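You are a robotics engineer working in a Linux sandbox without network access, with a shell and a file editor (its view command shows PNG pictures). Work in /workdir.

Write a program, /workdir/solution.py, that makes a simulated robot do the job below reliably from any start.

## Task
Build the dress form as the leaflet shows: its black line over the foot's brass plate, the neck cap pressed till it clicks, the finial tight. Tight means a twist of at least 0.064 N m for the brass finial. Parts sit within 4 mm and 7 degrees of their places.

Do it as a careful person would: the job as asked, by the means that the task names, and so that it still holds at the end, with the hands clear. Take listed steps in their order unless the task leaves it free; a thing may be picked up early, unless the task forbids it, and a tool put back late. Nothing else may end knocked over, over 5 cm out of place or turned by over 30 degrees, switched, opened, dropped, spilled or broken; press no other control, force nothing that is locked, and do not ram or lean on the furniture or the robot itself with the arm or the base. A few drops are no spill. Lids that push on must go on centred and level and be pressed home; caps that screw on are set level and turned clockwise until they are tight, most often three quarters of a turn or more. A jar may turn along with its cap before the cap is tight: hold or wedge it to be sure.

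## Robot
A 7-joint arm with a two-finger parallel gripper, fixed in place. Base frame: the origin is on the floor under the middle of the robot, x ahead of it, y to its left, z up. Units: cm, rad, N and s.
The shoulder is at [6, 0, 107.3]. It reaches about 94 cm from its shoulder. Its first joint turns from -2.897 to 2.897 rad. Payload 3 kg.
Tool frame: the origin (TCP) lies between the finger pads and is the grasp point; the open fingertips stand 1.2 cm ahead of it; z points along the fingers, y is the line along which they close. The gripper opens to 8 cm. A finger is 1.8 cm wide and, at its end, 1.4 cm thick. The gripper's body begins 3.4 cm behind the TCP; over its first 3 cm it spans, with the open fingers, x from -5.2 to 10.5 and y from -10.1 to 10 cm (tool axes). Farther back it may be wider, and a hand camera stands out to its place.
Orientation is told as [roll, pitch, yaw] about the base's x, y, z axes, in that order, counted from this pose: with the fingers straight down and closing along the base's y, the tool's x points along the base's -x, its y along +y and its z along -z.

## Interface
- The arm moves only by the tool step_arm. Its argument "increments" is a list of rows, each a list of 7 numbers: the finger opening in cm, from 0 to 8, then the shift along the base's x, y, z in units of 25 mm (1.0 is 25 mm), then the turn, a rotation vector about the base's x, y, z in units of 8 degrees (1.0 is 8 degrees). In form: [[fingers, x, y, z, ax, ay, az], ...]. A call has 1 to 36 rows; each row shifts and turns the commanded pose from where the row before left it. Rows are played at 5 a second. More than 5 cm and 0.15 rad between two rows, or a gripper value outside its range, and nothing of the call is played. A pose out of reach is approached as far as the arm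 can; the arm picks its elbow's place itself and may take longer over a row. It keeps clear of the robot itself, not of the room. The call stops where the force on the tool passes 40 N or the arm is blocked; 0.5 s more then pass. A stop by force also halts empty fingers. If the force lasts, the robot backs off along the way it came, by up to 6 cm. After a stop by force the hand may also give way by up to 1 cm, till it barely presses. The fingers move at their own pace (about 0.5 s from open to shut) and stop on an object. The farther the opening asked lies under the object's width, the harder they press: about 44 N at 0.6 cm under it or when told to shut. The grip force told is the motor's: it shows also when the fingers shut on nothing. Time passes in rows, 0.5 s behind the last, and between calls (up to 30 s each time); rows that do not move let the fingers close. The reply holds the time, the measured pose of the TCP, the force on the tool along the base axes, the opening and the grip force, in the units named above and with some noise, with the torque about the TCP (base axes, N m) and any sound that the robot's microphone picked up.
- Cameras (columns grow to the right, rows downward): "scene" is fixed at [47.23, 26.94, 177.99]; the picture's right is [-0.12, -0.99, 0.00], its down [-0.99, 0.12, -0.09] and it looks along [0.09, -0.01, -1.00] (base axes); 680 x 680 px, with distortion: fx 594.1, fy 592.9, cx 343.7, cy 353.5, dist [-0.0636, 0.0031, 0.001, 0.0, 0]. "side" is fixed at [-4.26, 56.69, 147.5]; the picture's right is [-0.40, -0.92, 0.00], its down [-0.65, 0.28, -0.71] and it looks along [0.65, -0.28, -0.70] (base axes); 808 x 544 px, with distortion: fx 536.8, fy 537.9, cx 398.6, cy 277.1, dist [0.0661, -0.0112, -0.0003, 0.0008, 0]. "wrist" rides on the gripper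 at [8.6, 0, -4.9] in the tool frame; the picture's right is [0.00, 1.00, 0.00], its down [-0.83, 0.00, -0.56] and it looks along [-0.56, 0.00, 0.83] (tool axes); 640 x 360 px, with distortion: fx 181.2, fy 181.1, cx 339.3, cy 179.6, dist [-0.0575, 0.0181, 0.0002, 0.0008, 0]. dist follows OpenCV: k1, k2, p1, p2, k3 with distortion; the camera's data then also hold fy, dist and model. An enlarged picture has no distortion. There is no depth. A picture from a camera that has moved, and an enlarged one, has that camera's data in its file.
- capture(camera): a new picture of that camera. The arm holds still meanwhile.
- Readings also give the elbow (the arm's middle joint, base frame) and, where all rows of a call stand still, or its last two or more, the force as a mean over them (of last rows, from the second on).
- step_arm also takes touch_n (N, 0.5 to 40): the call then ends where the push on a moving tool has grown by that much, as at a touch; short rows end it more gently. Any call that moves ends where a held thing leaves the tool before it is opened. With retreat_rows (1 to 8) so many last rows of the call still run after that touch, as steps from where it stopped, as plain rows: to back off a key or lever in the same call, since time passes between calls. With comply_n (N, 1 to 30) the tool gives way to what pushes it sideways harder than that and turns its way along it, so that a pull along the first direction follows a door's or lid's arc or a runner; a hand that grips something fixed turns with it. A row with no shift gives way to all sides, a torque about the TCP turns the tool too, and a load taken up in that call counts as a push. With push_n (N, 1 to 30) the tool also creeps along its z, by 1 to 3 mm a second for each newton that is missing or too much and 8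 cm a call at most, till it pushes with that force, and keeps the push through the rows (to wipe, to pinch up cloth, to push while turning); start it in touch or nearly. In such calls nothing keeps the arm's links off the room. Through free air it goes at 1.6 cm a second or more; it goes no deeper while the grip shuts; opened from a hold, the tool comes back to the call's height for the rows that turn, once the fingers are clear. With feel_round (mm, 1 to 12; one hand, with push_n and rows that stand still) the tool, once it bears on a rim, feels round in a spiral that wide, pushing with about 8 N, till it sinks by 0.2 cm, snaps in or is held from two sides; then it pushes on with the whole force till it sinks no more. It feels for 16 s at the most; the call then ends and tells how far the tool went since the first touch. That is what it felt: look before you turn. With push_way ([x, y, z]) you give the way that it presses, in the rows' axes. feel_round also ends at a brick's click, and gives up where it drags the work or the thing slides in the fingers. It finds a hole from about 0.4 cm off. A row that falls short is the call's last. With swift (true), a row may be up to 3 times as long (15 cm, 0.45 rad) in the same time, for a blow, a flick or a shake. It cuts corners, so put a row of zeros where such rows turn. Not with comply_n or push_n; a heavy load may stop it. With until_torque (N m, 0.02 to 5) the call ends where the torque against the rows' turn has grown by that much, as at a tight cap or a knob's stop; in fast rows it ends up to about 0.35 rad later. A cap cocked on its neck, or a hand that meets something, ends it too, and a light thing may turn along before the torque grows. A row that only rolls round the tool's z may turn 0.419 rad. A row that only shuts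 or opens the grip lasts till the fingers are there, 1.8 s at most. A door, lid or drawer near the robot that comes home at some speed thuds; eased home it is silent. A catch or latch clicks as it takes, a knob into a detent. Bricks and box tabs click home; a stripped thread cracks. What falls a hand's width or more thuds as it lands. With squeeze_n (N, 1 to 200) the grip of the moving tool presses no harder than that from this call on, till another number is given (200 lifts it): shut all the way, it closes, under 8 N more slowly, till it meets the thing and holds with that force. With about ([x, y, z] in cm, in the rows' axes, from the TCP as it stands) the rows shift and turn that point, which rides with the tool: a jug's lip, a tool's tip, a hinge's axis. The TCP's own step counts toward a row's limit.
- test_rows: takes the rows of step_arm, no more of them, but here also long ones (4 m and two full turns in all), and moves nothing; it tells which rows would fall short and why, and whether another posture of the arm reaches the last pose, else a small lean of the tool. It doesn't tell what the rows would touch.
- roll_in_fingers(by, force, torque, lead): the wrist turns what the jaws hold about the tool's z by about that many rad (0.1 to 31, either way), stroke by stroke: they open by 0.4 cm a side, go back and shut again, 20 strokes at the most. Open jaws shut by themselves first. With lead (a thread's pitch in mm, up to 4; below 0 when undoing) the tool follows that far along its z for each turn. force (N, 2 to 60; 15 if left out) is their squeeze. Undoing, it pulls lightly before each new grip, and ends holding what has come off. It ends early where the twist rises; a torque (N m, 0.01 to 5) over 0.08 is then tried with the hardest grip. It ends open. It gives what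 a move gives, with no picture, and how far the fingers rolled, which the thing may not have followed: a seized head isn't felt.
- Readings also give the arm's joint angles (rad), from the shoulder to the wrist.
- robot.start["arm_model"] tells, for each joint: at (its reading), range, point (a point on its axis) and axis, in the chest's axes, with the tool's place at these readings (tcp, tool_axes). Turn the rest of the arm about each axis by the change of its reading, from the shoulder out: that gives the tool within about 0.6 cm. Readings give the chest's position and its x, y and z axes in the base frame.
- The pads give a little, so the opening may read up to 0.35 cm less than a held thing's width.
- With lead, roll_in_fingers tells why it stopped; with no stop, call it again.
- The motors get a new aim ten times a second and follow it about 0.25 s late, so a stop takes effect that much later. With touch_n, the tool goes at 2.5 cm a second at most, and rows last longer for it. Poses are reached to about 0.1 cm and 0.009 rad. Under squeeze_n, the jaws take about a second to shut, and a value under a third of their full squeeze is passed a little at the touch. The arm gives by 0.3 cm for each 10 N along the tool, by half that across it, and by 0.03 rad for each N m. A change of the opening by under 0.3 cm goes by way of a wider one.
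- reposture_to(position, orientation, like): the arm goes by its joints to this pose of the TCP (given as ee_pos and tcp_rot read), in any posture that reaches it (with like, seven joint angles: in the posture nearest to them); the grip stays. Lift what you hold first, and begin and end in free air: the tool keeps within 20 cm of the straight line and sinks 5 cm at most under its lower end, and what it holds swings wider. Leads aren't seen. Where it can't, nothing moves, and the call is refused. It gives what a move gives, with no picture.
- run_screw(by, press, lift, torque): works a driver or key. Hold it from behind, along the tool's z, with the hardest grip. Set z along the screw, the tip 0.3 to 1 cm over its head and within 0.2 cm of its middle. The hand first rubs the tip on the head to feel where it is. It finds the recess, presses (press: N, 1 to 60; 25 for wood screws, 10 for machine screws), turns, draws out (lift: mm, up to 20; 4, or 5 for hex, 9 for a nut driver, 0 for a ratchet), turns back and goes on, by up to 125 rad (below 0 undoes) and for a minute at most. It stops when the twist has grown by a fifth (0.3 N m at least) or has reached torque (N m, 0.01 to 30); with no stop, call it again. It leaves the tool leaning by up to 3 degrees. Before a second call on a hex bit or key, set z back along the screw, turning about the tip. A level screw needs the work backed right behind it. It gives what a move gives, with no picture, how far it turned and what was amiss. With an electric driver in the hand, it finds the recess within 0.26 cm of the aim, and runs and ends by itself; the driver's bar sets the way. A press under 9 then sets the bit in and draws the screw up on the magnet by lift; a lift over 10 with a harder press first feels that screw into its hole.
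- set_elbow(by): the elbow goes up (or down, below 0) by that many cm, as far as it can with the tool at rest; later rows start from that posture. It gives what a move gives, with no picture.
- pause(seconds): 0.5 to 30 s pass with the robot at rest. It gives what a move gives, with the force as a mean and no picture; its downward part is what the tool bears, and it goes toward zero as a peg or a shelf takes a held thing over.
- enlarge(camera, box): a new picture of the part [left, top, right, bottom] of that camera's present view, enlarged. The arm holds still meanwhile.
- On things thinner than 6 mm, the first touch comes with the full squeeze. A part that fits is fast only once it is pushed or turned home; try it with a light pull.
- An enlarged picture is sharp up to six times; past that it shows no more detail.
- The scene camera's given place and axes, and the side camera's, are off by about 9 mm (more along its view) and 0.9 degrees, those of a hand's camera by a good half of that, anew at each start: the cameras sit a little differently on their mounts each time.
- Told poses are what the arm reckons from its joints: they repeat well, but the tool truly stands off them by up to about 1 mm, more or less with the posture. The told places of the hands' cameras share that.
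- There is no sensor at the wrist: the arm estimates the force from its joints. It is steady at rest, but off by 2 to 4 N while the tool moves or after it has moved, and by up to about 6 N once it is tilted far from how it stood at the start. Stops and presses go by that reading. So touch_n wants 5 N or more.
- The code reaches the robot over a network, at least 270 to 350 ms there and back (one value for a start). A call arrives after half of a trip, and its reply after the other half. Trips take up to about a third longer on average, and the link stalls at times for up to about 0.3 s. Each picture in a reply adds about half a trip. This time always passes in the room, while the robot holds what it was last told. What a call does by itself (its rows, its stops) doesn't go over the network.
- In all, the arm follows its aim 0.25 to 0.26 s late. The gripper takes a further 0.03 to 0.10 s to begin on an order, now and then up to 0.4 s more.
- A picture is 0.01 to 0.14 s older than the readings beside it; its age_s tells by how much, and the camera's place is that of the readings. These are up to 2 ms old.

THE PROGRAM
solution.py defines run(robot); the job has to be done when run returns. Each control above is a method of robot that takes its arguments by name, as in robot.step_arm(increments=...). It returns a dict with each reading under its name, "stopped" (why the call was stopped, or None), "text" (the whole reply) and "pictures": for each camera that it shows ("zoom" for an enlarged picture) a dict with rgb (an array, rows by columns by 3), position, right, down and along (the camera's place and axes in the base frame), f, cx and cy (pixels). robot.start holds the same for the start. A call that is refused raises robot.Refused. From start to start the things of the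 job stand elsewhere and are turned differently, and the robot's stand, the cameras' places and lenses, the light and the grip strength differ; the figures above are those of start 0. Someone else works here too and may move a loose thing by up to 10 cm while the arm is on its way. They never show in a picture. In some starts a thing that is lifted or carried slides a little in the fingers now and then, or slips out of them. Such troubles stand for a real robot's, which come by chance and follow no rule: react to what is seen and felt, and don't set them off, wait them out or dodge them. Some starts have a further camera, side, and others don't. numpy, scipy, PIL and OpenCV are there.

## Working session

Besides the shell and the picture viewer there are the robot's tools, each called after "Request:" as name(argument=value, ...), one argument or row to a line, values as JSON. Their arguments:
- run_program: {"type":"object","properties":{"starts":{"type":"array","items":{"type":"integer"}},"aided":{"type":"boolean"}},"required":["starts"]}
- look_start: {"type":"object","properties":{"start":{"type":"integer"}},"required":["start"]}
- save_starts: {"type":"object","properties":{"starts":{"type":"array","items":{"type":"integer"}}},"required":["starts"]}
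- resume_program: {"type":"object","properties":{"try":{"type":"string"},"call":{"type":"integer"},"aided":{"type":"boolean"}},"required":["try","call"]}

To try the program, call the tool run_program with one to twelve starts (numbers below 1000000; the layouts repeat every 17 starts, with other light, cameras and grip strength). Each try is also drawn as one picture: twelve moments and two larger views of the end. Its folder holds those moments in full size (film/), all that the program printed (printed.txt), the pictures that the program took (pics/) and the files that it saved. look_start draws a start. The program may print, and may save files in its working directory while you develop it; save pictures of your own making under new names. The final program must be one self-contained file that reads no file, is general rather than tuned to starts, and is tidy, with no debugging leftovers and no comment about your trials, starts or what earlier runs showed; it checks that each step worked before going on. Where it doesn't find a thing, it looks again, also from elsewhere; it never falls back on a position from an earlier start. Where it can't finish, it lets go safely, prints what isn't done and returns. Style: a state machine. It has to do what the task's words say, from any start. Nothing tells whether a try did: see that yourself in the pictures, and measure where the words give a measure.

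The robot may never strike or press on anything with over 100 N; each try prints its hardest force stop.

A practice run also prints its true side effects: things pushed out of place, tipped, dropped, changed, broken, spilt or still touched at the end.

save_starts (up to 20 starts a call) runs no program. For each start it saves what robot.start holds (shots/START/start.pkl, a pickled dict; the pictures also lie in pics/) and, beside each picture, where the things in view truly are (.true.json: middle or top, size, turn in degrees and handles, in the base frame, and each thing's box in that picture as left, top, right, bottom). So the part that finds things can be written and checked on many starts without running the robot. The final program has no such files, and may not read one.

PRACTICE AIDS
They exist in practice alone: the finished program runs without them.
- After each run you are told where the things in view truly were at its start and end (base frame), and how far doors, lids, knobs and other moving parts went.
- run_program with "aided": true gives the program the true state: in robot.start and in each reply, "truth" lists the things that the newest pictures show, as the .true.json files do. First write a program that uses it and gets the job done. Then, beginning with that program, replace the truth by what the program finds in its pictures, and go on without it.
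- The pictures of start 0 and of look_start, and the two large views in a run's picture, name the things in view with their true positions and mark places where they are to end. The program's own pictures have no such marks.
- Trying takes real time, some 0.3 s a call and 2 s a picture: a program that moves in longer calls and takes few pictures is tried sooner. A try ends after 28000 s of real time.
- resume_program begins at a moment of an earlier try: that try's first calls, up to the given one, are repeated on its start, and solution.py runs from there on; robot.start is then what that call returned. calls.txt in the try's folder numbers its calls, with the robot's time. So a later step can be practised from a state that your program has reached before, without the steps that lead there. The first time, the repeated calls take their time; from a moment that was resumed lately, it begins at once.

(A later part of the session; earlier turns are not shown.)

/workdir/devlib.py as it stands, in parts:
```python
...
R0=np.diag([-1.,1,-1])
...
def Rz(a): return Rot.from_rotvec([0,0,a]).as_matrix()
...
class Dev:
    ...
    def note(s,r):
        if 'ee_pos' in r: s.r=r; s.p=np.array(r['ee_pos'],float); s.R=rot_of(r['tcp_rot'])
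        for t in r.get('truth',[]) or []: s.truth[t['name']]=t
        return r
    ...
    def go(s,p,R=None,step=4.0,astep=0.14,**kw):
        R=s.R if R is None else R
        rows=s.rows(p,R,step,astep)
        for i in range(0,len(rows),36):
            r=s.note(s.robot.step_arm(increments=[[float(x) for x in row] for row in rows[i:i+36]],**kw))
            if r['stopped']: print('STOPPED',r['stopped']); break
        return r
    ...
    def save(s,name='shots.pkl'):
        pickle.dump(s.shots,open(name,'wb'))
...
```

```bash
cd /workdir; cat exp3.py; cat t_b2.py; cat bundle.py; cat mont.py mshots.py; cat shots/3/pics/000_scene.true.json | python3 -c "
import json,sys
d=json.load(sys.stdin)
for t in (d if isinstance(d,list) else d['things']): print(t)"; ls shots/3/pics
```

```text
def fixzoom(d,cam,P,rad,tag):
    c=d.robot.start['pictures'][cam]; v=np.array(P)-c['position']; z=v@c['along']
    u,w=c['cx']+c['f']*(v@c['right'])/z,c['cy']+c['f']*(v@c['down'])/z; h=c['f']*rad/z
    H,W=c['rgb'].shape[:2]
    r=d.note(d.robot.enlarge(camera=cam,box=[int(max(0,u-h)),int(max(0,w-h)),int(min(W,u+h)),int(min(H,w+h))]))
    d.shots.append(dict(tag=tag,pic=r['pictures']['zoom'],p=d.p.copy(),R=d.R.copy(),truth=dict(d.truth),q=d.r['joint angles'],cam=cam))
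def wrap(a): return (a+np.pi)%(2*np.pi)-np.pi
def goy(d,p,yaw,**kw):
    az=np.arctan2(p[1],p[0]-6); az0=np.arctan2(d.p[1],d.p[0]-6)
    y0=np.arctan2(-d.R[1,0],-d.R[0,0]); y0=az0+0.785+wrap(y0-az0-0.785); y1=az+0.785+wrap(yaw-az-0.785)
    if abs(y1-y0)>2.8: d.go((d.p+p)/2,Rz((y0+y1)/2)@R0)
    d.go(p,Rz(yaw)@R0,**kw)
def settle(d,p,R):
    for k in range(3):
        d.go(p,R,step=1)
        if np.linalg.norm(d.p-p)<0.04: break
def run(robot):
    d=Dev(robot)
    T=dict(d.truth); F=np.array(T['dress form foot']['centre']); fy=np.radians(T['dress form foot']['yaw'])
    top=76.4
    for n,opening,gz in [('pin cushion',8,1.35),('turned post',4,9.1),('oval plate',4,2.3),('hip section',4,6.2),('waist section',4,6.0),('bust section',4,5.6),('shoulder section',5,5.2),('neck cap',5,1.3),('brass finial',5,1.7)]:
        t=T[n]; C=np.array(t['centre']); z0=t['foot_top_z'][0]; y=np.radians(t['yaw'])
        if n in('pin cushion','neck cap','brass finial'): y=np.arctan2(C[1],C[0]-6); dy=0.2
        else: dy=fy-y
        az=np.arctan2(C[1],C[0]-6); azf=np.arctan2(F[1],F[0]-6)
        gy=min([y,y+np.pi],key=lambda g:max(abs(wrap(g-az-0.785)),abs(wrap(g+dy-azf-0.785))))
        safe=max(top+gz+5,96)
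        d.grip=opening
        d.go([d.p[0],d.p[1],safe])
        goy(d,np.array([min(C[0],76),C[1],safe]),gy)
        goy(d,np.array([C[0],C[1],z0+gz+4]),gy)
        settle(d,np.array([C[0],C[1],z0+gz+2]),Rz(gy)@R0)
        d.go([C[0],C[1],z0+gz],Rz(gy)@R0,step=0.7)
        r=d.hold(0,6,squeeze_n=12 if n=='pin cushion' else 40); print(n,'grip',brief(r))
        d.zoom(d.p+[0,0,-gz/2+0.5],max(gz*0.7,3.5),n+' gripped')
        d.go(d.p+[0,0,4],step=1); d.go([min(C[0],76),C[1],safe]); 
        d.zoom(d.p+[0,0,-gz/2+0.5],max(gz*0.7,3.5),n+' lifted')
        if n not in('pin cushion',):
            goy(d,np.array([45,15,safe+6]),np.radians(30))
            Rs=Rz(np.radians(70))@Ry(-np.radians(110))@R0
            d.go([50,35,max(safe+6,112)],Rs)
            fixzoom(d,'side',d.p+d.R[:,2]*gz/2,7,n+' side')
            fixzoom(d,'scene',d.p+d.R[:,2]*gz/2,7,n+' scene')
            if n=='turned post': fixzoom(d,'scene',d.p-d.R[:,2]*8,22,'hand');fixzoom(d,'side',d.p-d.R[:,2]*8,22,'hand')
            d.go([45,15,safe+6],Rz(np.radians(30))@R0)
        P=np.array([F[0],F[1],safe]); goy(d,P,gy+dy)
        Rp=Rz(gy+dy)@R0
        tz=76.4 if n=='turned post' else top
        P[2]=tz+gz+0.8; d.go(P+[0,0,1],Rp); settle(d,P,Rp)
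        d.zoom(d.p+[0,0,-gz],5,n+' above')
        r=d.go(P-[0,0,3.4],Rp,step=0.25,touch_n=6); print(n,'touch',brief(r), 'bottom',d.p[2]-gz,'top was',tz)
        if n!='pin cushion':
            r=d.hold(0,10,push_n=10 if n!='neck cap' else 25,feel_round=4); print(n,'feel',r['text'].split('joint angles')[0].replace('\n','; '),r['stopped'],[k for k in r], r['text'].split('chest axes')[-1])
        if n=='brass finial':
            r=d.note(robot.roll_in_fingers(by=20,force=15,torque=0.075,lead=0.8)); print(r['text'])
        d.zoom(d.p+[0,0,-gz],5,n+' in')
        d.hold(opening,4); d.go(d.p+[0,0,6],step=1.5)
        fixzoom(d,'side',[F[0],F[1],top+2],9,n+' after')
        print(n,d.truth[n])
        top=d.truth[n]['foot_top_z'][1]
        d.save()
from bundle import *
obs=[];poses={};slacks={};cams={}
holder=Shape([Block([-2,-2,0],[2,2,1.6])])
_,poses1,cams1,_=pickle.load(open('b1.pkl','rb'))
for run in ['006_start7','008_start4','008_start15','008_start11']:
    S=pickle.load(open(f'runs/{run}/shots.pkl','rb')); cams[run]=cams1[run]
    for s in S:
        n=s['tag']
        if n not in P: continue
        t=s['truth'][n]; key=(run,n); T=poses1[key].copy(); T[2,3]=t['foot_top_z'][0]
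        v=View(s['pic']); poses[key]=T; slacks[key]=[0.15,0.15,0.01,0.001,0.001,0.02]
        if n=='turned post': v.covers=[(holder,T)]
        obs.append(dict(view=v,name=n,key=key,cam=run,told=v.camera.copy(),tool=tool_of(s)))
def fingers(o): return Shape([Block([-0.9,s*o/2,-0.9],[0.9,s*(o/2+1.4),1.2]) for s in(-1,1)]+[Block([-1.1,s*(o/2+0.9),-3.4],[1.1,s*(o/2+2.6),-0.9]) for s in(-1,1)])
S=pickle.load(open('runs/007_start7/shots.pkl','rb'))
G={'pin cushion':(1.35,5.7),'turned post':(9.1,.85),'oval plate':(2.3,1.57),'hip section':(6.2,1.57),'waist section':(6.0,1.57),'bust section':(5.6,1.57),'shoulder section':(5.2,2.55),'neck cap':(1.3,2.75),'brass finial':(1.7,2.2)}
held=[]
for i,s in enumerate(S):
    n=' '.join(s['tag'].split()[:2]); kind=s['tag'].split()[-1]
    if kind not in('side','scene','lifted') or n=='pin cushion': continue
    v=View(s['pic']); tool=tool_of(s); sh=B[n](P[n])
    if kind=='lifted': v.camera=v.camera@cams['006_start7']
    best=None
    for flip in(0,np.pi):
      for k in range(1 if kind=='lifted' else 25):
        T=tool@pose([0,0,G[n][0]],np.diag([-1.,1,-1]))@upright([0,0,0],flip)
        if kind!='lifted': T=shifted(T,v.camera[:3,:2]@(np.array([k%5-2,k//5-2])*0.7))
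        v.covers=[(fingers(G[n][1]),shifted(tool,apply(T,[0,0,G[n][0]])-tool[:3,3]))]
        T=fit(sh,T,[v],[1,1,1,.03,.03,.03],(16,10,6,3,2,1.2) if kind!='lifted' else (8,4,2,1.2)); sc=support(sh,T,[v])[0]
        if best is None or sc>best[0]: best=(sc,T)
    sc,T=best; v.covers=[(fingers(G[n][1]),shifted(tool,apply(T,[0,0,G[n][0]])-tool[:3,3]))]
    rel=inverse(tool)@T
    print(s['tag'],round(sc,2),np.round(rel[:3,3]-[0,0,G[n][0]],2),np.round(rel[:3,2]/DEG,1)[:2])
    key=('h',i); poses[key]=T; slacks[key]=[0.5]*3+[0.02]*3; cams[key]=np.eye(4)
    obs.append(dict(view=v,name=n,key=key,cam=key,told=v.camera.copy(),tool=tool)); held.append(obs[-1])
C,idx,keys=solve(obs,poses,slacks,cams,list(P),(4,3,3,2,2,2,1.5,1.5,1.2,1.2),fixed=('bev','pw','sl','sw'))
for m in P: print(m,{k:round(v,3) for k,v in P[m].items()},'sup',np.round(np.mean([o['sup'] for o in obs if o['name']==m]),2),'rms',np.round(np.mean([o['rms'] for o in obs if o['name']==m]),2))
pickle.dump((P,poses,cams),open('b2.pkl','wb'))
ims=[draw(o['view'],[(B[o['name']](P[o['name']]),poses[o['key']])],o['name'],2,1.15) for o in held if o['name'][:3] in('tur','bra','nec','sho','wai')]
cv2.imwrite('v/m.png',mont(ims,5,330))
"""Offline: joint fit of shapes, part poses, hand camera mount and small per-view errors."""
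import pickle,sys,json,os,copy
from shapes0 import *
from viz import *
from scipy.spatial import cKDTree
import scipy.sparse as sp, scipy.sparse.linalg as spl
def tool_of(s): return pose(s['p'],s['R'])
def shape_jac(shapes,dshapes,view,T,pts,px,ac):
    """numeric: move of the outline along its normals for each changed shape"""
    J=[]
    eye=apply(inverse(T),view.eye); loc=apply(inverse(T),pts)
    p0,n0=shapes.outline(eye); i0=cKDTree(p0).query(loc)[1]; nl=n0[i0]
    sgn=np.sign((((nl@T[:3,:3].T)@view.camera[:3,:2])*ac).sum(1))
    sc=np.array([view.scale(p) for p in pts])
    for ds in dshapes:
        p1,n1=ds.outline(eye)
        d,i1=cKDTree(np.hstack([p1,n1*0.5])).query(np.hstack([loc,nl*0.5]))
        j=((p1[i1]-loc)*unit(nl+n1[i1])).sum(1)*sgn*sc/0.004
        j[(d>0.06)|(np.abs(j)>4*sc)]=0
        J.append(j)
    return np.array(J).T
def solve(obs,poses,slacks,cams,free,widths,vsig=(0.02,0.0006),prior=0.25,fixed=()):
    # obs: dict(view,name,key,cam,held); poses[key]; cams[cam] = correction of the camera in its own frame
    P0=copy.deepcopy(P); anchors=dict(poses); corr={k:np.zeros(6) for k in cams}
    for o in obs: o.setdefault('dv',np.zeros(6))
    for w in widths:
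        idx={};n=0
        for k in poses: idx['p',k]=n;n+=6
        for k in cams: idx['c',k]=n;n+=6
        for i in range(len(obs)): idx['v',i]=n;n+=6
        keys={m:[k for k in P[m] if k not in fixed and (m,k) not in fixed] for m in free}
        for m in free: idx['s',m]=n;n+=len(keys[m])
        sh={m:B[m](P[m]) for m in set(o['name'] for o in obs)}
        dsh={m:[B[m]({**P[m],k:P[m][k]+0.004}) for k in keys[m]] for m in free}
        H=np.zeros((n,n));g=np.zeros(n)
        for i,o in enumerate(obs):
            v=o['view']; base=o['told']@cams[o['cam']]; v.camera=base@pose(o['dv'][:3],turn(o['dv'][3:]))
            T=poses[o['key']]; T=o['tool']@T if o.get('held') else T; m=o['name']
            pts,px,ac=v.outline(sh[m],T)
            if len(pts)<10: continue
            ww=max(1.0,w*v.scale(T[:3,3])/30)
            d,wt=match(*v.edges_near(px,ac,int(2.5*ww)+1),np.zeros(len(px)),ww)
            Jp=v.motion(pts,ac,T[:3,3])
            if o.get('held'): Jp=Jp@np.kron(np.eye(2),o['tool'][:3,:3])
            Jc=-v.motion(pts,ac,v.eye)@np.kron(np.eye(2),v.camera[:3,:3])
            cols=[*range(idx['p',o['key']],idx['p',o['key']]+6),*range(idx['c',o['cam']],idx['c',o['cam']]+6),*range(idx['v',i],idx['v',i]+6)]
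            J=[Jp,Jc,Jc]
            if m in free: J.append(shape_jac(sh[m],dsh[m],v,T,pts,px,ac)); cols+=list(range(idx['s',m],idx['s',m]+len(keys[m])))
            J=np.hstack(J); W=J.T*wt/(2*ww**2)
            H[np.ix_(cols,cols)]+=W@J; g[cols]+=W@d; o['sup']=wt.mean(); o['rms']=np.sqrt((wt*d*d).sum()/wt.sum())
        def pri(i,sig,cur):
            k=len(cur); s=np.asarray(sig,float)**-2.0; H[i:i+k,i:i+k]+=np.diag(s*np.ones(k)); g[i:i+k]-=s*cur
        for k in poses: pri(idx['p',k],slacks[k],np.r_[poses[k][:3,3]-anchors[k][:3,3],turn_vector(poses[k][:3,:3]@anchors[k][:3,:3].T)])
        for k in cams: pri(idx['c',k],[0.6]*3+[0.012]*3,np.r_[cams[k][:3,3],turn_vector(cams[k][:3,:3])])
        for i,o in enumerate(obs): pri(idx['v',i],[vsig[0]]*3+[vsig[1]]*3 if not o.get('held') else [1e-3]*3+[1e-4]*3,o['dv'])
        for m in free: pri(idx['s',m],prior,np.array([P[m][k]-P0[m][k] for k in keys[m]]))
        x=np.linalg.solve(H,g)
        for k in poses: poses[k]=twisted(poses[k],x[idx['p',k]:][:6],poses[k][:3,3])
        for k in cams: t=x[idx['c',k]:][:6]; cams[k]=cams[k]@pose(t[:3],turn(t[3:]))
        for i,o in enumerate(obs): o['dv']=o['dv']+x[idx['v',i]:][:6]
        for m in free:
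            for j,k in enumerate(keys[m]): P[m][k]+=float(np.clip(x[idx['s',m]+j],-0.1,0.1))
    for o in obs: o['view'].camera=o['told']@cams[o['cam']]@pose(o['dv'][:3],turn(o['dv'][3:]))
    return np.linalg.inv(H),idx,keys
import sys,cv2,numpy as np
def mont(ims,cols=3,w=640):
    ims=[cv2.resize(i,(w,int(i.shape[0]*w/i.shape[1])),interpolation=cv2.INTER_AREA if i.shape[1]>w else cv2.INTER_CUBIC) for i in ims]
    h=max(i.shape[0] for i in ims)
    ims=[np.pad(i,((0,h-i.shape[0]),(0,0),(0,0))) for i in ims]
    while len(ims)%cols: ims.append(ims[0]*0)
    return np.vstack([np.hstack(ims[i:i+cols]) for i in range(0,len(ims),cols)])
if __name__=='__main__':
    out,cols,w=sys.argv[1],int(sys.argv[2]),int(sys.argv[3])
    cv2.imwrite(out,mont([cv2.imread(f) for f in sys.argv[4:]],cols,w))
import sys,pickle,cv2
from mont import mont
S=pickle.load(open(sys.argv[1],'rb'))
a,b,cols,w=map(int,sys.argv[2:6])
crop=len(sys.argv)>6
ims=[]
for i,s in list(enumerate(S))[a:b]:
    im=s['pic']['rgb'][:,:,::-1].copy()
    if crop:
        h,W=im.shape[:2]; im=im[:,max(0,W//2-h//2-20):W//2+h//2+20].copy()
    cv2.putText(im,f"{i} {s['tag']}",(5,18),0,0.55,(255,0,0),2); ims.append(im)
cv2.imwrite('v/m.png',mont(ims,cols,w))
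{'name': 'dress form foot', 'centre': [52.2, 20.2, 75.2], 'size': [11.6, 11.6, 2.4], 'yaw': -42.0, 'tilt': 0, 'foot_top_z': [74.0, 76.4], 'box': [299, 336, 358, 371]}
{'name': 'pin cushion', 'centre': [47.7, 39.9, 75.7], 'size': [5.8, 5.5, 1.9], 'yaw': -115.0, 'tilt': 0, 'foot_top_z': [74.8, 76.7], 'box': [218, 312, 248, 340]}
{'name': 'turned post', 'centre': [40.1, 34.4, 79.6], 'size': [1.8, 1.8, 9.4], 'yaw': -45.0, 'tilt': 0, 'foot_top_z': [74.9, 84.3], 'box': [219, 359, 236, 376]}
{'name': 'oval plate', 'centre': [15.7, 42.7, 76.2], 'size': [9.2, 6.2, 2.9], 'yaw': -56.0, 'tilt': 9, 'foot_top_z': [73.9, 78.4], 'box': [97, 436, 143, 469]}
{'name': 'hip section', 'centre': [83.2, -0.1, 78.2], 'size': [9.3, 6.4, 6.8], 'yaw': 37.0, 'tilt': 0, 'foot_top_z': [74.8, 81.6], 'box': [484, 269, 521, 318]}
{'name': 'waist section', 'centre': [29.3, 40.1, 78.1], 'size': [7.8, 5.5, 6.6], 'yaw': 2.0, 'tilt': 0, 'foot_top_z': [74.8, 81.4], 'box': [153, 380, 193, 421]}
{'name': 'bust section', 'centre': [72.0, 8.5, 77.9], 'size': [8.7, 6.2, 6.2], 'yaw': 40.0, 'tilt': 0, 'foot_top_z': [74.8, 81.0], 'box': [420, 289, 452, 334]}
{'name': 'shoulder section', 'centre': [33.3, 59.0, 78.1], 'size': [9.4, 5.6, 6.6], 'yaw': -94.0, 'tilt': 0, 'foot_top_z': [74.8, 81.4], 'box': [91, 311, 134, 349]}
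{'name': 'neck cap', 'centre': [56.9, 10.7, 75.6], 'size': [2.9, 2.9, 2.3], 'yaw': -108.0, 'tilt': 26, 'foot_top_z': [73.7, 77.6], 'box': [376, 363, 392, 378]}
{'name': 'brass finial', 'centre': [58.2, -10.7, 75.4], 'size': [2.3, 2.3, 2.8], 'yaw': 176.0, 'tilt': 0, 'foot_top_z': [74.0, 76.8], 'box': [474, 421, 488, 434]}
{'name': 'dress form parts board', 'centre': [34.4, 40.1, 75.2], 'size': [29.0, 29.0, 2.5], 'yaw': -45.0, 'tilt': 0, 'foot_top_z': [74.0, 76.5], 'box': [115, 299, 275, 468]}
{'name': 'dress form parts board', 'centre': [71.2, 3.3, 74.4], 'size': [29.0, 29.0, 0.8], 'yaw': -45.0, 'tilt': 0, 'foot_top_z': [74.0, 74.8], 'box': [368, 255, 543, 419]}
000_scene.json
000_scene.png
000_scene.true.json
000_side.json
000_side.png
000_side.true.json
000_wrist.json
000_wrist.png
000_wrist.true.json
```

View /workdir/start0/pics/000_scene.png

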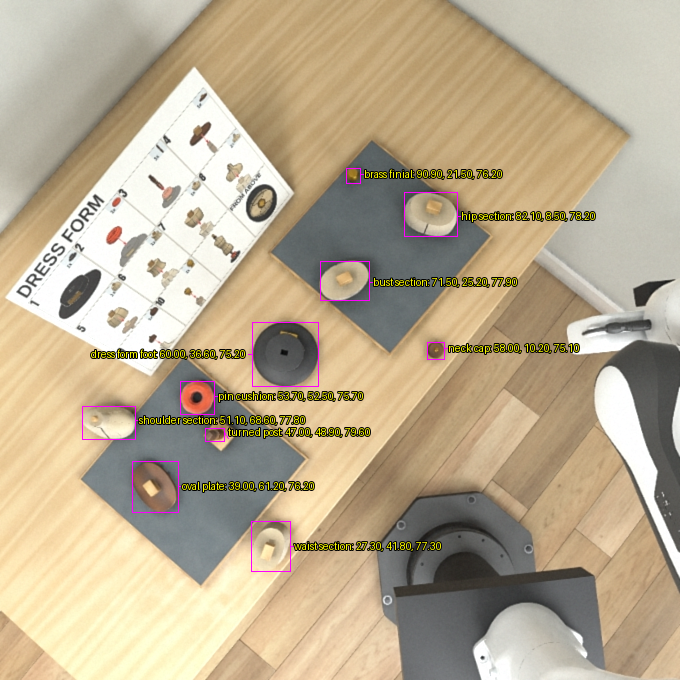

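```bash
cd /workdir; cat > t0.py <<'E'
import pickle,glob,json,numpy as np,os
np.set_printoptions(precision=1,suppress=True,linewidth=200)
for s in sorted(int(os.path.basename(p)) for p in glob.glob('shots/*')):
    d=pickle.load(open(f'shots/{s}/start.pkl','rb')); c=d['pictures']['scene']
    T=json.load(open(f'shots/{s}/pics/000_scene.true.json')); T=T if isinstance(T,list) else T['things']
    b=np.array([t['box'] for t in T if 'board' not in t['name'] and 'leaf' not in t['name']])
    P=np.array(c['position']);a=np.array(c['along']); hit=P+a*(74-P[2])/a[2]
    print(s,s%17,c['rgb'].shape[:2],int(c['f']),P,'hit',hit[:2],'ppc',round(c['f']/np.linalg.norm(hit-P),1),'box',b[:,:2].min(0),b[:,2:].max(0),len(b),'ee',np.array(d['ee_pos']),np.array(d['tcp_rot']),'side' in d['pictures'])
print({k:v for k,v in c.items() if k!='rgb'}); print(d['arm_model']); print([k for k in d])
E
python3 t0.py
```

```text
0 0 (680, 680) 594 [ 47.2  26.9 178. ] hit [57.  25.8] ppc 5.7 box [ 82 168] [457 571] 10 ee [ 54.1  -9.7 106.6] [0. 0. 0.] True
1 1 (680, 680) 587 [ 31.3  29.1 183.4] hit [59.2 40.1] ppc 5.2 box [ 81 216] [514 520] 10 ee [ 44.   11.3 105.7] [0. 0. 0.] TrueTraceback (most recent call last):
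  File "/workdir/t0.py", line 6, in <module>
    b=np.array([t['box'] for t in T if 'board' not in t['name'] and 'leaf' not in t['name']])
                ~^^^^^^^
KeyError: 'box'
```

```bash
cd /workdir; sed -i "s/for t in T if 'board'/for t in T if 'box' in t and 'board'/" t0.py; python3 t0.py
```

```text
0 0 (680, 680) 594 [ 47.2  26.9 178. ] hit [57.  25.8] ppc 5.7 box [ 82 168] [457 571] 10 ee [ 54.1  -9.7 106.6] [0. 0. 0.] True
1 1 (680, 680) 587 [ 31.3  29.1 183.4] hit [59.2 40.1] ppc 5.2 box [ 81 216] [514 520] 10 ee [ 44.   11.3 105.7] [0. 0. 0.] True
2 2 (680, 680) 641 [ 41.7  -5.9 184.3] hit [53.6 15.8] ppc 5.7 box [170 210] [576 415] 9 ee [37.8 40.4 99.4] [0. 0. 0.] True
3 3 (680, 680) 570 [ 32.5   5.1 181.2] hit [56.  21.1] ppc 5.1 box [ 91 269] [521 469] 10 ee [ 40.    9.4 106.1] [0. 0. 0.] True
4 4 (680, 680) 572 [ 58.9  55.9 174.9] hit [24.  39.8] ppc 5.3 box [135 236] [599 550] 10 ee [ 30.4  39.5 102. ] [ 0.  0. -0.] True
5 5 (680, 680) 597 [ 28.4  14.3 184.8] hit [43.7 32.2] ppc 5.3 box [100 240] [557 451] 10 ee [ 39.1  12.1 105.1] [ 0.  0. -0.] True
6 6 (680, 680) 661 [ 24.6  18.4 182.6] hit [49.9 34. ] ppc 5.9 box [111 228] [600 450] 10 ee [ 51.7 -13.4 103.2] [0. 0. 0.] True
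7 7 (680, 680) 673 [ 53.5  38.1 180.9] hit [53.5 12.9] ppc 6.1 box [130 251] [566 609] 10 ee [ 42.1  21.1 106.7] [ 0. -0.  0.] True
8 8 (680, 680) 652 [ 27.4  30.7 184.8] hit [49.7 35.7] ppc 5.8 box [ 81 177] [498 566] 10 ee [ 47.   18.8 105.8] [0. 0. 0.] True
9 9 (680, 680) 622 [ 34.8  11.6 188.4] hit [53.4 30.1] ppc 5.3 box [110 264] [576 435] 10 ee [ 43.2 -20.3 107.9] [0. 0. 0.] True
10 10 (680, 680) 578 [ 45.8  39.3 185.2] hit [44.4 32.9] ppc 5.2 box [126 197] [538 556] 10 ee [ 41.9  24.5 105.5] [0. 0. 0.] True
11 11 (680, 680) 689 [ 54.9   3.  173. ] hit [50.  32.6] ppc 6.7 box [209 129] [521 548] 10 ee [ 36.7  27.9 108.9] [0. 0. 0.] True
12 12 (680, 680) 660 [ 48.5  24.  182.5] hit [60.2 18. ] ppc 6.0 box [123 147] [461 617] 10 ee [ 39.6  25.4 104.1] [ 0. -0.  0.] True
13 13 (680, 680) 667 [ 20.6  49.1 184.4] hit [41.4 30.4] ppc 5.9 box [169  93] [436 588] 10 ee [ 43.6  21.2 103.4] [0. 0. 0.] True
14 14 (680, 680) 583 [ 25.1  32.3 180.2] hit [56.4 29.7] ppc 5.3 box [ 76 231] [465 491] 10 ee [ 17.6  42.6 102.7] [-0.  0.  0.] True
15 15 (680, 680) 597 [ 19.5  29.2 180.5] hit [44.4 23.8] ppc 5.5 box [113 197] [447 577] 10 ee [ 39.4  11.  102.2] [0. 0. 0.] True
16 16 (680, 680) 879 [ 52.2 -18.  207.4] hit [59. 28.] ppc 6.2 box [133 151] [539 550] 10 ee [44.4  4.2 99.7] [ 0.  0. -0.] True
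17 0 (680, 680) 785 [ 20.6  12.7 207.3] hit [61.8 28.3] ppc 5.6 box [ 96 216] [514 531] 10 ee [28.8 32.  98.3] [0. 0. 0.] True
18 1 (680, 680) 611 [ 64.3  48.3 184.5] hit [51.6 39.4] ppc 5.5 box [122 269] [591 499] 10 ee [50.6 14.8 98.4] [0. 0. 0.] True
19 2 (680, 680) 597 [ 47.4  46.8 184.3] hit [51.1 14.3] ppc 5.2 box [155 229] [492 637] 10 ee [ 46.3   1.1 108.7] [0. 0. 0.] True
20 3 (680, 680) 594 [ 62.2   7.  181.7] hit [49.1 16.3] ppc 5.5 box [261 117] [520 585] 10 ee [ 21.7  34.5 103.5] [-0.  0.  0.] True
26 9 (680, 680) 658 [ 80.6  24.2 181. ] hit [55.1 24.7] ppc 6.0 box [167 119] [615 576] 10 ee [ 36.1  29.7 107.1] [0. 0. 0.] True
33 16 (680, 680) 879 [ 52.1 -19.  207. ] hit [59.1 28.1] ppc 6.2 box [154 147] [557 543] 10 ee [25.3 45.3 98.2] [0. 0. 0.] True
34 0 (680, 680) 619 [ 25.9  34.8 173.7] hit [59.1 27.7] ppc 5.9 box [ 93 180] [464 588] 10 ee [ 36.5  32.  106.5] [0. 0. 0.] True
50 16 (680, 680) 644 [ 49.8  -3.  175.5] hit [60.9 25. ] ppc 6.1 box [106 170] [544 517] 10 ee [ 47.2  11.  101.9] [0. 0. 0.] True
67 16 (680, 680) 634 [ 73.3  28.  176.7] hit [50.8 20.7] ppc 6.0 box [124 271] [598 553] 10 ee [ 43.5  21.5 102.4] [0. 0. 0.] True
1003 0 (680, 680) 597 [ 57.7  39.1 179.9] hit [55.7 26.4] ppc 5.6 box [125 250] [535 619] 10 ee [43.5 35.3 98.4] [ 0. -0.  0.] True
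1020 0 (680, 680) 651 [ 53.7   7.4 176.3] hit [57.6 27. ] ppc 6.3 box [116  95] [564 459] 10 ee [ 50.9   7.6 106.7] [0. 0. 0.] True
5000 2 (680, 680) 648 [ 30.6   2.7 185.1] hit [53.4 20.9] ppc 5.6 box [ 90 245] [570 472] 10 ee [ 36.5  42.5 101. ] [0. 0. 0.] True
5001 3 (680, 680) 571 [ 81.2  33.8 176.5] hit [44.9 14.9] ppc 5.2 box [155 282] [625 529] 10 ee [ 46.6   2.  106. ] [0. 0. 0.] True
5002 4 (680, 680) 628 [ -3.7  27.  176.1] hit [28.  45.5] ppc 5.8 box [ 96 206] [567 520] 10 ee [ 43.   13.4 102.8] [0. 0. 0.] True
5003 5 (680, 680) 574 [ 47.8  12.4 185.3] hit [49.2 30.1] ppc 5.1 box [105 186] [547 547] 10 ee [ 34.4  44.1 106.2] [0. 0. 0.] True
5004 6 (680, 680) 684 [ 20.9  31.  181.6] hit [57.6 34.8] ppc 6.0 box [ 88 222] [549 528] 10 ee [52.   0.7 99.8] [0. 0. 0.] True
5005 7 (680, 680) 618 [ 64.9  42.  179.5] hit [50.1 18.5] ppc 5.7 box [123 316] [590 512] 10 ee [ 55.1   5.  100.2] [0. 0. 0.] True
5006 8 (680, 680) 582 [ 23.7  15.9 181.4] hit [49.  42.6] ppc 5.1 box [ 97 268] [568 430] 10 ee [ 48.7   7.6 108.9] [ 0. -0.  0.] True
5007 9 (680, 680) 812 [ 22.5   2.7 216. ] hit [53.2 32.7] ppc 5.5 box [ 96 269] [580 445] 10 ee [ 41.7  30.5 101.9] [0. 0. 0.] True
5008 10 (680, 680) 624 [ 20.5   5.  179.2] hit [50.4 40.2] ppc 5.4 box [ 99 275] [574 491] 10 ee [41.7 -2.  99.3] [ 0.  0. -0.] True
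{'position': array([ 20.5,   5. , 179.2]), 'right': array([ 0.8, -0.6,  0. ]), 'down': array([-0.6, -0.7, -0.4]), 'along': array([ 0.3,  0.3, -0.9]), 'f': 624.7, 'cx': 343.7, 'cy': 353.5, 'fy': 623.4, 'dist': array([-0.1,  0. ,  0. ,  0. ,  0. ]), 'model': 'radial', 'age_s': 0.046}
{'at': [-0.03595, -0.4845, -0.02234, 2.77385, -0.01431, 0.85137, -0.04503], 'range': [[-2.86234, 2.86234], [-1.72788, 1.72788], [-2.86234, 2.86234], [0.10472, 3.03687], [-2.86234, 2.86234], [-0.57596, 3.12414], [-3.64774, 2.07694]], 'point': [[6.0, 0.0, 0.0], [6.0, 0.0, 0.0], [-8.71, 0.53, 27.96], [-1.42, 0.08, 31.8], [32.87, -1.63, 12.73], [32.87, -1.63, 12.73], [41.67, -2.04, 2.04]], 'axis': [[0.0, 0.0, 1.0], [0.0359, 0.9994, 0.0], [-0.4655, 0.0167, 0.8849], [0.0556, 0.9984, 0.0104], [0.7519, -0.035, -0.6583], [0.0461, 0.9989, -0.0005], [0.0008, -0.0005, -1.0]], 'slides': [False, False, False, False, False, False, False], 'tcp': [41.68, -2.04, -7.96], 'tool_axes': [[-1.0, 0.0011, -0.0008], [0.0011, 1.0, -0.0005], [0.0008, -0.0005, -1.0]]}
['stopped', 'text', 'clock', 'ee_pos', 'tcp_rot', 'contact_force', 'wrist_torque', 'opening', 'gripper_force', 'joint angles', 'elbow', 'chest position', 'chest axes', 'pictures', 'arm_model']
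```

```bash
cd /workdir; cat > exp6.py <<'E'
def run(robot):
    d=Dev(robot)
    c=robot.start['pictures']['scene']; P=np.array(c['position']); a=np.array(c['along']); hit=P+a*(74-P[2])/a[2]
    work=np.arctan2(hit[1],hit[0]-6); az=np.arctan2(d.p[1],d.p[0]-6)
    at=lambda az,r,z:np.array([6+r*np.cos(az),r*np.sin(az),z])
    d.go(at(az,38,112),Rz(az)@R0)
    d.go(at(work,38,115),Rz(work)@R0)
    for box in([160,0,480,180],[160,120,480,300],[20,60,340,240],[300,60,620,240]):
        r=d.note(robot.enlarge(camera='wrist',box=box)); d.shots.append(dict(tag='wrist',pic=r['pictures']['zoom'],p=d.p.copy(),R=d.R.copy(),truth=dict(d.truth),box=box))
    for k in(1,2,3): d.go(at(work-k*np.pi/6,35,115),Rz(work-k*np.pi/6)@R0)
    r=d.note(robot.capture(camera='scene')); d.shots.append(dict(tag='scene',pic=r['pictures']['scene'],truth=dict(d.truth)))
    for i in range(3):
        for j in range(3):
            box=[j*222,i*222,j*222+236,i*222+236]
            r=d.note(robot.enlarge(camera='scene',box=box)); d.shots.append(dict(tag='tile',pic=r['pictures']['zoom'],truth=dict(d.truth),box=box))
    d.save()
E
cat devlib.py exp6.py > solution.py
```

```text
(no output)
```

Request:
run_program(
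  starts=[102,103,104,105,106,107,108,109,110],
  aided=true,
)

```text
start 102: the program ran to its end; ended at 18 s after 19 calls; force stops 0; side effects: none; picture: runs/010_start102/film.png
truly, at the start (base frame, cm): dress form foot middle [60.0, 36.6, 75.2], turned 71.0 degrees; pin cushion middle [53.7, 52.5, 75.7], turned -72.0 degrees; turned post middle [47.0, 48.9, 79.6], turned -45.0 degrees; oval plate middle [39.0, 61.2, 76.2], turned -147.0 degrees; hip section middle [82.1, 8.5, 78.2], turned -114.0 degrees; waist section middle [27.3, 41.8, 77.3], turned 155.0 degrees; bust section middle [71.5, 25.2, 77.9], turned 110.0 degrees; shoulder section middle [51.1, 68.6, 77.8], turned -102.0 degrees; neck cap middle [58.0, 10.2, 75.1], turned 83.0 degrees; brass finial middle [90.9, 21.5, 76.2], turned -8.0 degrees
truly, at the end (base frame, cm): dress form foot middle [60.0, 36.6, 75.2], turned 71.0 degrees; pin cushion middle [53.7, 52.5, 75.7], turned -72.0 degrees; turned post middle [47.0, 48.9, 79.6], turned -45.0 degrees; oval plate middle [39.0, 61.2, 76.2], turned -147.0 degrees; hip section middle [82.1, 8.5, 78.2], turned -114.0 degrees; waist section middle [27.3, 41.8, 77.3], turned 155.0 degrees; bust section middle [71.5, 25.2, 77.9], turned 110.0 degrees; shoulder section middle [51.1, 68.6, 77.8], turned -102.0 degrees; neck cap middle [58.0, 10.2, 75.1], turned 83.0 degrees; brass finial middle [90.9, 21.5, 76.2], turned -8.0 degrees

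start 103: the program ran to its end; ended at 17 s after 19 calls; force stops 0; side effects: none; picture: runs/010_start103/film.png
truly, at the start (base frame, cm): dress form foot middle [60.1, 48.0, 75.2], turned -105.0 degrees; pin cushion middle [48.6, 36.5, 74.9], turned -23.0 degrees; turned post middle [43.6, 59.2, 79.6], turned -45.0 degrees; oval plate middle [19.0, 66.8, 76.2], turned 10.0 degrees; hip section middle [87.5, 26.1, 78.2], turned 5.0 degrees; waist section middle [49.0, 64.1, 78.1], turned -134.0 degrees; bust section middle [78.5, 16.2, 77.9], turned 130.0 degrees; shoulder section middle [34.9, 77.0, 78.1], turned -67.0 degrees; neck cap middle [59.2, 16.5, 75.1], turned -81.0 degrees; brass finial middle [76.4, 37.5, 76.2], turned 160.0 degrees; dress form parts board middle [38.0, 64.8, 75.2], turned -45.0 degrees
truly, at the end (base frame, cm): dress form foot middle [60.1, 48.0, 75.2], turned -105.0 degrees; pin cushion middle [48.6, 36.5, 74.9], turned -23.0 degrees; turned post middle [43.6, 59.2, 79.6], turned -45.0 degrees; oval plate middle [19.0, 66.8, 76.2], turned 10.0 degrees; hip section middle [87.5, 26.1, 78.2], turned 5.0 degrees; waist section middle [49.0, 64.1, 78.1], turned -134.0 degrees; bust section middle [78.5, 16.2, 77.9], turned 130.0 degrees; shoulder section middle [34.9, 77.0, 78.1], turned -67.0 degrees; neck cap middle [59.2, 16.5, 75.1], turned -81.0 degrees; brass finial middle [76.4, 37.5, 76.2], turned 160.0 degrees

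start 104: the program ran to its end; ended at 17 s after 19 calls; force stops 0; side effects: none; picture: runs/010_start104/film.png
truly, at the start (base frame, cm): dress form foot middle [49.6, 27.8, 75.2], turned 24.0 degrees; pin cushion middle [39.9, 19.6, 74.9], turned -115.0 degrees; turned post middle [36.2, 38.0, 79.6], turned -41.0 degrees; oval plate middle [25.2, 57.0, 76.2], turned -79.0 degrees; hip section middle [85.4, 2.9, 78.1], turned 175.0 degrees; waist section middle [27.7, 24.8, 78.0], turned 5.0 degrees; bust section middle [72.8, -4.6, 77.9], turned 152.0 degrees; shoulder section middle [42.1, 47.5, 78.1], turned -54.0 degrees; neck cap middle [55.8, 16.4, 75.9], turned -118.0 degrees; brass finial middle [66.1, 22.0, 76.2], turned -19.0 degrees; dress form parts board middle [65.7, 6.3, 74.4], turned -50.0 degrees
truly, at the end (base frame, cm): dress form foot middle [49.6, 27.8, 75.2], turned 24.0 degrees; pin cushion middle [39.9, 19.6, 74.9], turned -115.0 degrees; turned post middle [36.2, 38.0, 79.6], turned -41.0 degrees; oval plate middle [25.2, 57.0, 76.2], turned -79.0 degrees; hip section middle [85.4, 2.9, 78.1], turned 175.0 degrees; waist section middle [27.7, 24.8, 78.0], turned 5.0 degrees; bust section middle [72.8, -4.6, 77.9], turned 152.0 degrees; shoulder section middle [42.1, 47.5, 78.1], turned -54.0 degrees; neck cap middle [55.8, 16.4, 75.9], turned -118.0 degrees; brass finial middle [66.1, 22.0, 76.2], turned -19.0 degrees

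start 105: the program ran to its end; ended at 18 s after 19 calls; force stops 0; side effects: none; picture: runs/010_start105/film.png
truly, at the start (base frame, cm): dress form foot middle [52.2, 20.2, 75.2], turned -42.0 degrees; pin cushion middle [47.7, 39.9, 75.7], turned -115.0 degrees; turned post middle [40.1, 34.4, 79.6], turned -45.0 degrees; oval plate middle [15.7, 42.7, 76.2], turned -56.0 degrees; hip section middle [83.2, -0.1, 78.2], turned 37.0 degrees; waist section middle [29.3, 40.1, 78.1], turned 2.0 degrees; bust section middle [72.0, 8.5, 77.9], turned 40.0 degrees; shoulder section middle [33.3, 59.0, 78.1], turned -95.0 degrees; neck cap middle [56.9, 10.7, 75.6], turned -108.0 degrees; brass finial middle [58.2, -10.7, 75.4], turned 176.0 degrees; dress form parts board middle [34.4, 40.1, 75.2], turned -45.0 degrees; dress form leaflet middle [72.2, 39.7, 87.3], turned -43.0 degrees
truly, at the end (base frame, cm): dress form foot middle [52.2, 20.2, 75.2], turned -42.0 degrees; pin cushion middle [47.7, 39.9, 75.7], turned -115.0 degrees; turned post middle [40.1, 34.4, 79.6], turned -45.0 degrees; oval plate middle [15.7, 42.7, 76.2], turned -56.0 degrees; hip section middle [83.2, -0.1, 78.2], turned 37.0 degrees; waist section middle [29.3, 40.1, 78.1], turned 2.0 degrees; bust section middle [72.0, 8.5, 77.9], turned 40.0 degrees; shoulder section middle [33.3, 59.0, 78.1], turned -95.0 degrees; neck cap middle [56.9, 10.7, 75.6], turned -108.0 degrees; brass finial middle [58.2, -10.7, 75.4], turned 176.0 degrees

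start 106: the program ran to its end; ended at 18 s after 19 calls; force stops 0; side effects: none; picture: runs/010_start106/film.png
truly, at the start (base frame, cm): dress form foot middle [30.2, 52.9, 75.2], turned -65.0 degrees; pin cushion middle [12.5, 56.5, 75.7], turned 152.0 degrees; turned post middle [11.9, 63.8, 79.6], turned -46.0 degrees; oval plate middle [-5.6, 54.5, 75.4], turned -51.0 degrees; hip section middle [52.4, 28.3, 78.2], turned 60.0 degrees; waist section middle [2.2, 61.2, 78.1], turned 50.0 degrees; bust section middle [47.7, 16.0, 77.9], turned 178.0 degrees; shoulder section middle [15.8, 83.7, 77.8], turned 178.0 degrees; neck cap middle [58.9, 47.1, 75.1], turned -14.0 degrees; brass finial middle [26.0, 38.6, 75.4], turned 167.0 degrees; dress form parts board middle [46.0, 29.8, 74.4], turned -46.0 degrees
truly, at the end (base frame, cm): dress form foot middle [30.2, 52.9, 75.2], turned -65.0 degrees; pin cushion middle [12.5, 56.5, 75.7], turned 152.0 degrees; turned post middle [11.9, 63.8, 79.6], turned -46.0 degrees; oval plate middle [-5.6, 54.5, 75.4], turned -51.0 degrees; hip section middle [52.4, 28.3, 78.2], turned 60.0 degrees; waist section middle [2.2, 61.2, 78.1], turned 50.0 degrees; bust section middle [47.7, 16.0, 77.9], turned 178.0 degrees; shoulder section middle [15.8, 83.7, 77.8], turned 178.0 degrees; neck cap middle [58.9, 47.1, 75.1], turned -14.0 degrees; brass finial middle [26.0, 38.6, 75.4], turned 167.0 degrees

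start 107: the program ran to its end; ended at 18 s after 19 calls; force stops 0; side effects: none; picture: runs/010_start107/film.png
truly, at the start (base frame, cm): dress form foot middle [51.1, 41.1, 75.2], turned 160.0 degrees; pin cushion middle [42.6, 26.7, 74.9], turned 156.0 degrees; turned post middle [33.0, 48.6, 79.6], turned -45.0 degrees; oval plate middle [25.3, 31.7, 75.9], turned 129.0 degrees; hip section middle [82.9, 20.0, 78.1], turned 2.0 degrees; waist section middle [7.2, 52.9, 78.0], turned 63.0 degrees; bust section middle [55.7, 17.8, 77.9], turned 161.0 degrees; shoulder section middle [35.4, 64.9, 78.1], turned 145.0 degrees; neck cap middle [58.4, -3.9, 75.1], turned 64.0 degrees; brass finial middle [35.5, 23.8, 75.4], turned -73.0 degrees; dress form parts board middle [63.5, 16.4, 74.4], turned -40.0 degrees
truly, at the end (base frame, cm): dress form foot middle [51.1, 41.1, 75.2], turned 160.0 degrees; pin cushion middle [42.6, 26.7, 74.9], turned 156.0 degrees; turned post middle [33.0, 48.6, 79.6], turned -45.0 degrees; oval plate middle [25.3, 31.7, 75.9], turned 129.0 degrees; hip section middle [82.9, 20.0, 78.1], turned 2.0 degrees; waist section middle [7.2, 52.9, 78.0], turned 63.0 degrees; bust section middle [55.7, 17.8, 77.9], turned 161.0 degrees; shoulder section middle [35.4, 64.9, 78.1], turned 145.0 degrees; neck cap middle [58.4, -3.9, 75.1], turned 64.0 degrees; brass finial middle [35.5, 23.8, 75.4], turned -73.0 degrees

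start 108: the program ran to its end; ended at 17 s after 19 calls; force stops 0; side effects: none; picture: runs/010_start108/film.png
truly, at the start (base frame, cm): dress form foot middle [58.5, 36.3, 75.2], turned 59.0 degrees; pin cushion middle [40.7, 59.7, 75.7], turned 1.0 degrees; turned post middle [43.6, 45.0, 79.6], turned -45.0 degrees; oval plate middle [34.7, 34.0, 76.2], turned 166.0 degrees; hip section middle [58.5, 5.8, 77.8], turned -36.0 degrees; waist section middle [48.5, 52.9, 78.1], turned 57.0 degrees; bust section middle [45.4, 19.8, 77.1], turned 11.0 degrees; shoulder section middle [42.2, 70.6, 77.7], turned -43.0 degrees; neck cap middle [84.8, 4.1, 75.9], turned 155.0 degrees; brass finial middle [74.8, 31.9, 76.2], turned -123.0 degrees
truly, at the end (base frame, cm): dress form foot middle [58.5, 36.3, 75.2], turned 59.0 degrees; pin cushion middle [40.7, 59.7, 75.7], turned 1.0 degrees; turned post middle [43.6, 45.0, 79.6], turned -45.0 degrees; oval plate middle [34.7, 34.0, 76.2], turned 166.0 degrees; hip section middle [58.5, 5.8, 77.8], turned -36.0 degrees; waist section middle [48.5, 52.9, 78.1], turned 57.0 degrees; bust section middle [45.4, 19.8, 77.1], turned 11.0 degrees; shoulder section middle [42.2, 70.6, 77.7], turned -43.0 degrees; neck cap middle [84.8, 4.1, 75.9], turned 155.0 degrees; brass finial middle [74.8, 31.9, 76.2], turned -123.0 degrees

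start 109: the program ran to its end; ended at 18 s after 19 calls; force stops 0; side effects: none; picture: runs/010_start109/film.png
truly, at the start (base frame, cm): dress form foot middle [63.1, 30.3, 75.2], turned 158.0 degrees; pin cushion middle [37.5, 24.9, 74.9], turned 14.0 degrees; turned post middle [47.2, 41.5, 79.6], turned -45.0 degrees; oval plate middle [23.8, 49.6, 76.2], turned 28.0 degrees; hip section middle [82.7, 17.9, 78.2], turned -3.0 degrees; waist section middle [55.8, 43.7, 78.1], turned 139.0 degrees; bust section middle [79.0, 1.3, 77.9], turned -70.0 degrees; shoulder section middle [34.4, 41.3, 78.1], turned -168.0 degrees; neck cap middle [56.0, 15.3, 75.1], turned -58.0 degrees; brass finial middle [66.8, 1.8, 76.2], turned -135.0 degrees; dress form parts board middle [41.5, 47.2, 75.2], turned -45.0 degrees
truly, at the end (base frame, cm): dress form foot middle [63.1, 30.3, 75.2], turned 158.0 degrees; pin cushion middle [37.5, 24.9, 74.9], turned 14.0 degrees; turned post middle [47.2, 41.5, 79.6], turned -45.0 degrees; oval plate middle [23.8, 49.6, 76.2], turned 28.0 degrees; hip section middle [82.7, 17.9, 78.2], turned -3.0 degrees; waist section middle [55.8, 43.7, 78.1], turned 139.0 degrees; bust section middle [79.0, 1.3, 77.9], turned -70.0 degrees; shoulder section middle [34.4, 41.3, 78.1], turned -168.0 degrees; neck cap middle [56.0, 15.3, 75.1], turned -58.0 degrees; brass finial middle [66.8, 1.8, 76.2], turned -135.0 degrees

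start 110: the program ran to its end; ended at 16 s after 19 calls; force stops 0; side effects: none; picture: runs/010_start110/film.png
truly, at the start (base frame, cm): dress form foot middle [41.2, 40.7, 75.2], turned -36.0 degrees; pin cushion middle [27.6, 60.7, 75.7], turned -102.0 degrees; turned post middle [36.6, 59.2, 79.6], turned -45.0 degrees; oval plate middle [10.9, 63.4, 76.2], turned 174.0 degrees; hip section middle [81.8, 18.8, 78.0], turned -123.0 degrees; waist section middle [22.2, 70.0, 78.1], turned 83.0 degrees; bust section middle [61.3, 24.4, 77.9], turned 83.0 degrees; shoulder section middle [43.9, 67.5, 78.1], turned 131.0 degrees; neck cap middle [55.3, 52.5, 75.1], turned 39.0 degrees; brass finial middle [70.5, 40.0, 76.2], turned -1.0 degrees; dress form parts board middle [67.0, 25.0, 74.4], turned -36.0 degrees
truly, at the end (base frame, cm): dress form foot middle [41.2, 40.7, 75.2], turned -36.0 degrees; pin cushion middle [27.6, 60.7, 75.7], turned -102.0 degrees; turned post middle [36.6, 59.2, 79.6], turned -45.0 degrees; oval plate middle [10.9, 63.4, 76.2], turned 174.0 degrees; hip section middle [81.8, 18.8, 78.0], turned -123.0 degrees; waist section middle [22.2, 70.0, 78.1], turned 83.0 degrees; bust section middle [61.3, 24.4, 77.9], turned 83.0 degrees; shoulder section middle [43.9, 67.5, 78.1], turned 131.0 degrees; neck cap middle [55.3, 52.5, 75.1], turned 39.0 degrees; brass finial middle [70.5, 40.0, 76.2], turned -1.0 degrees
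```

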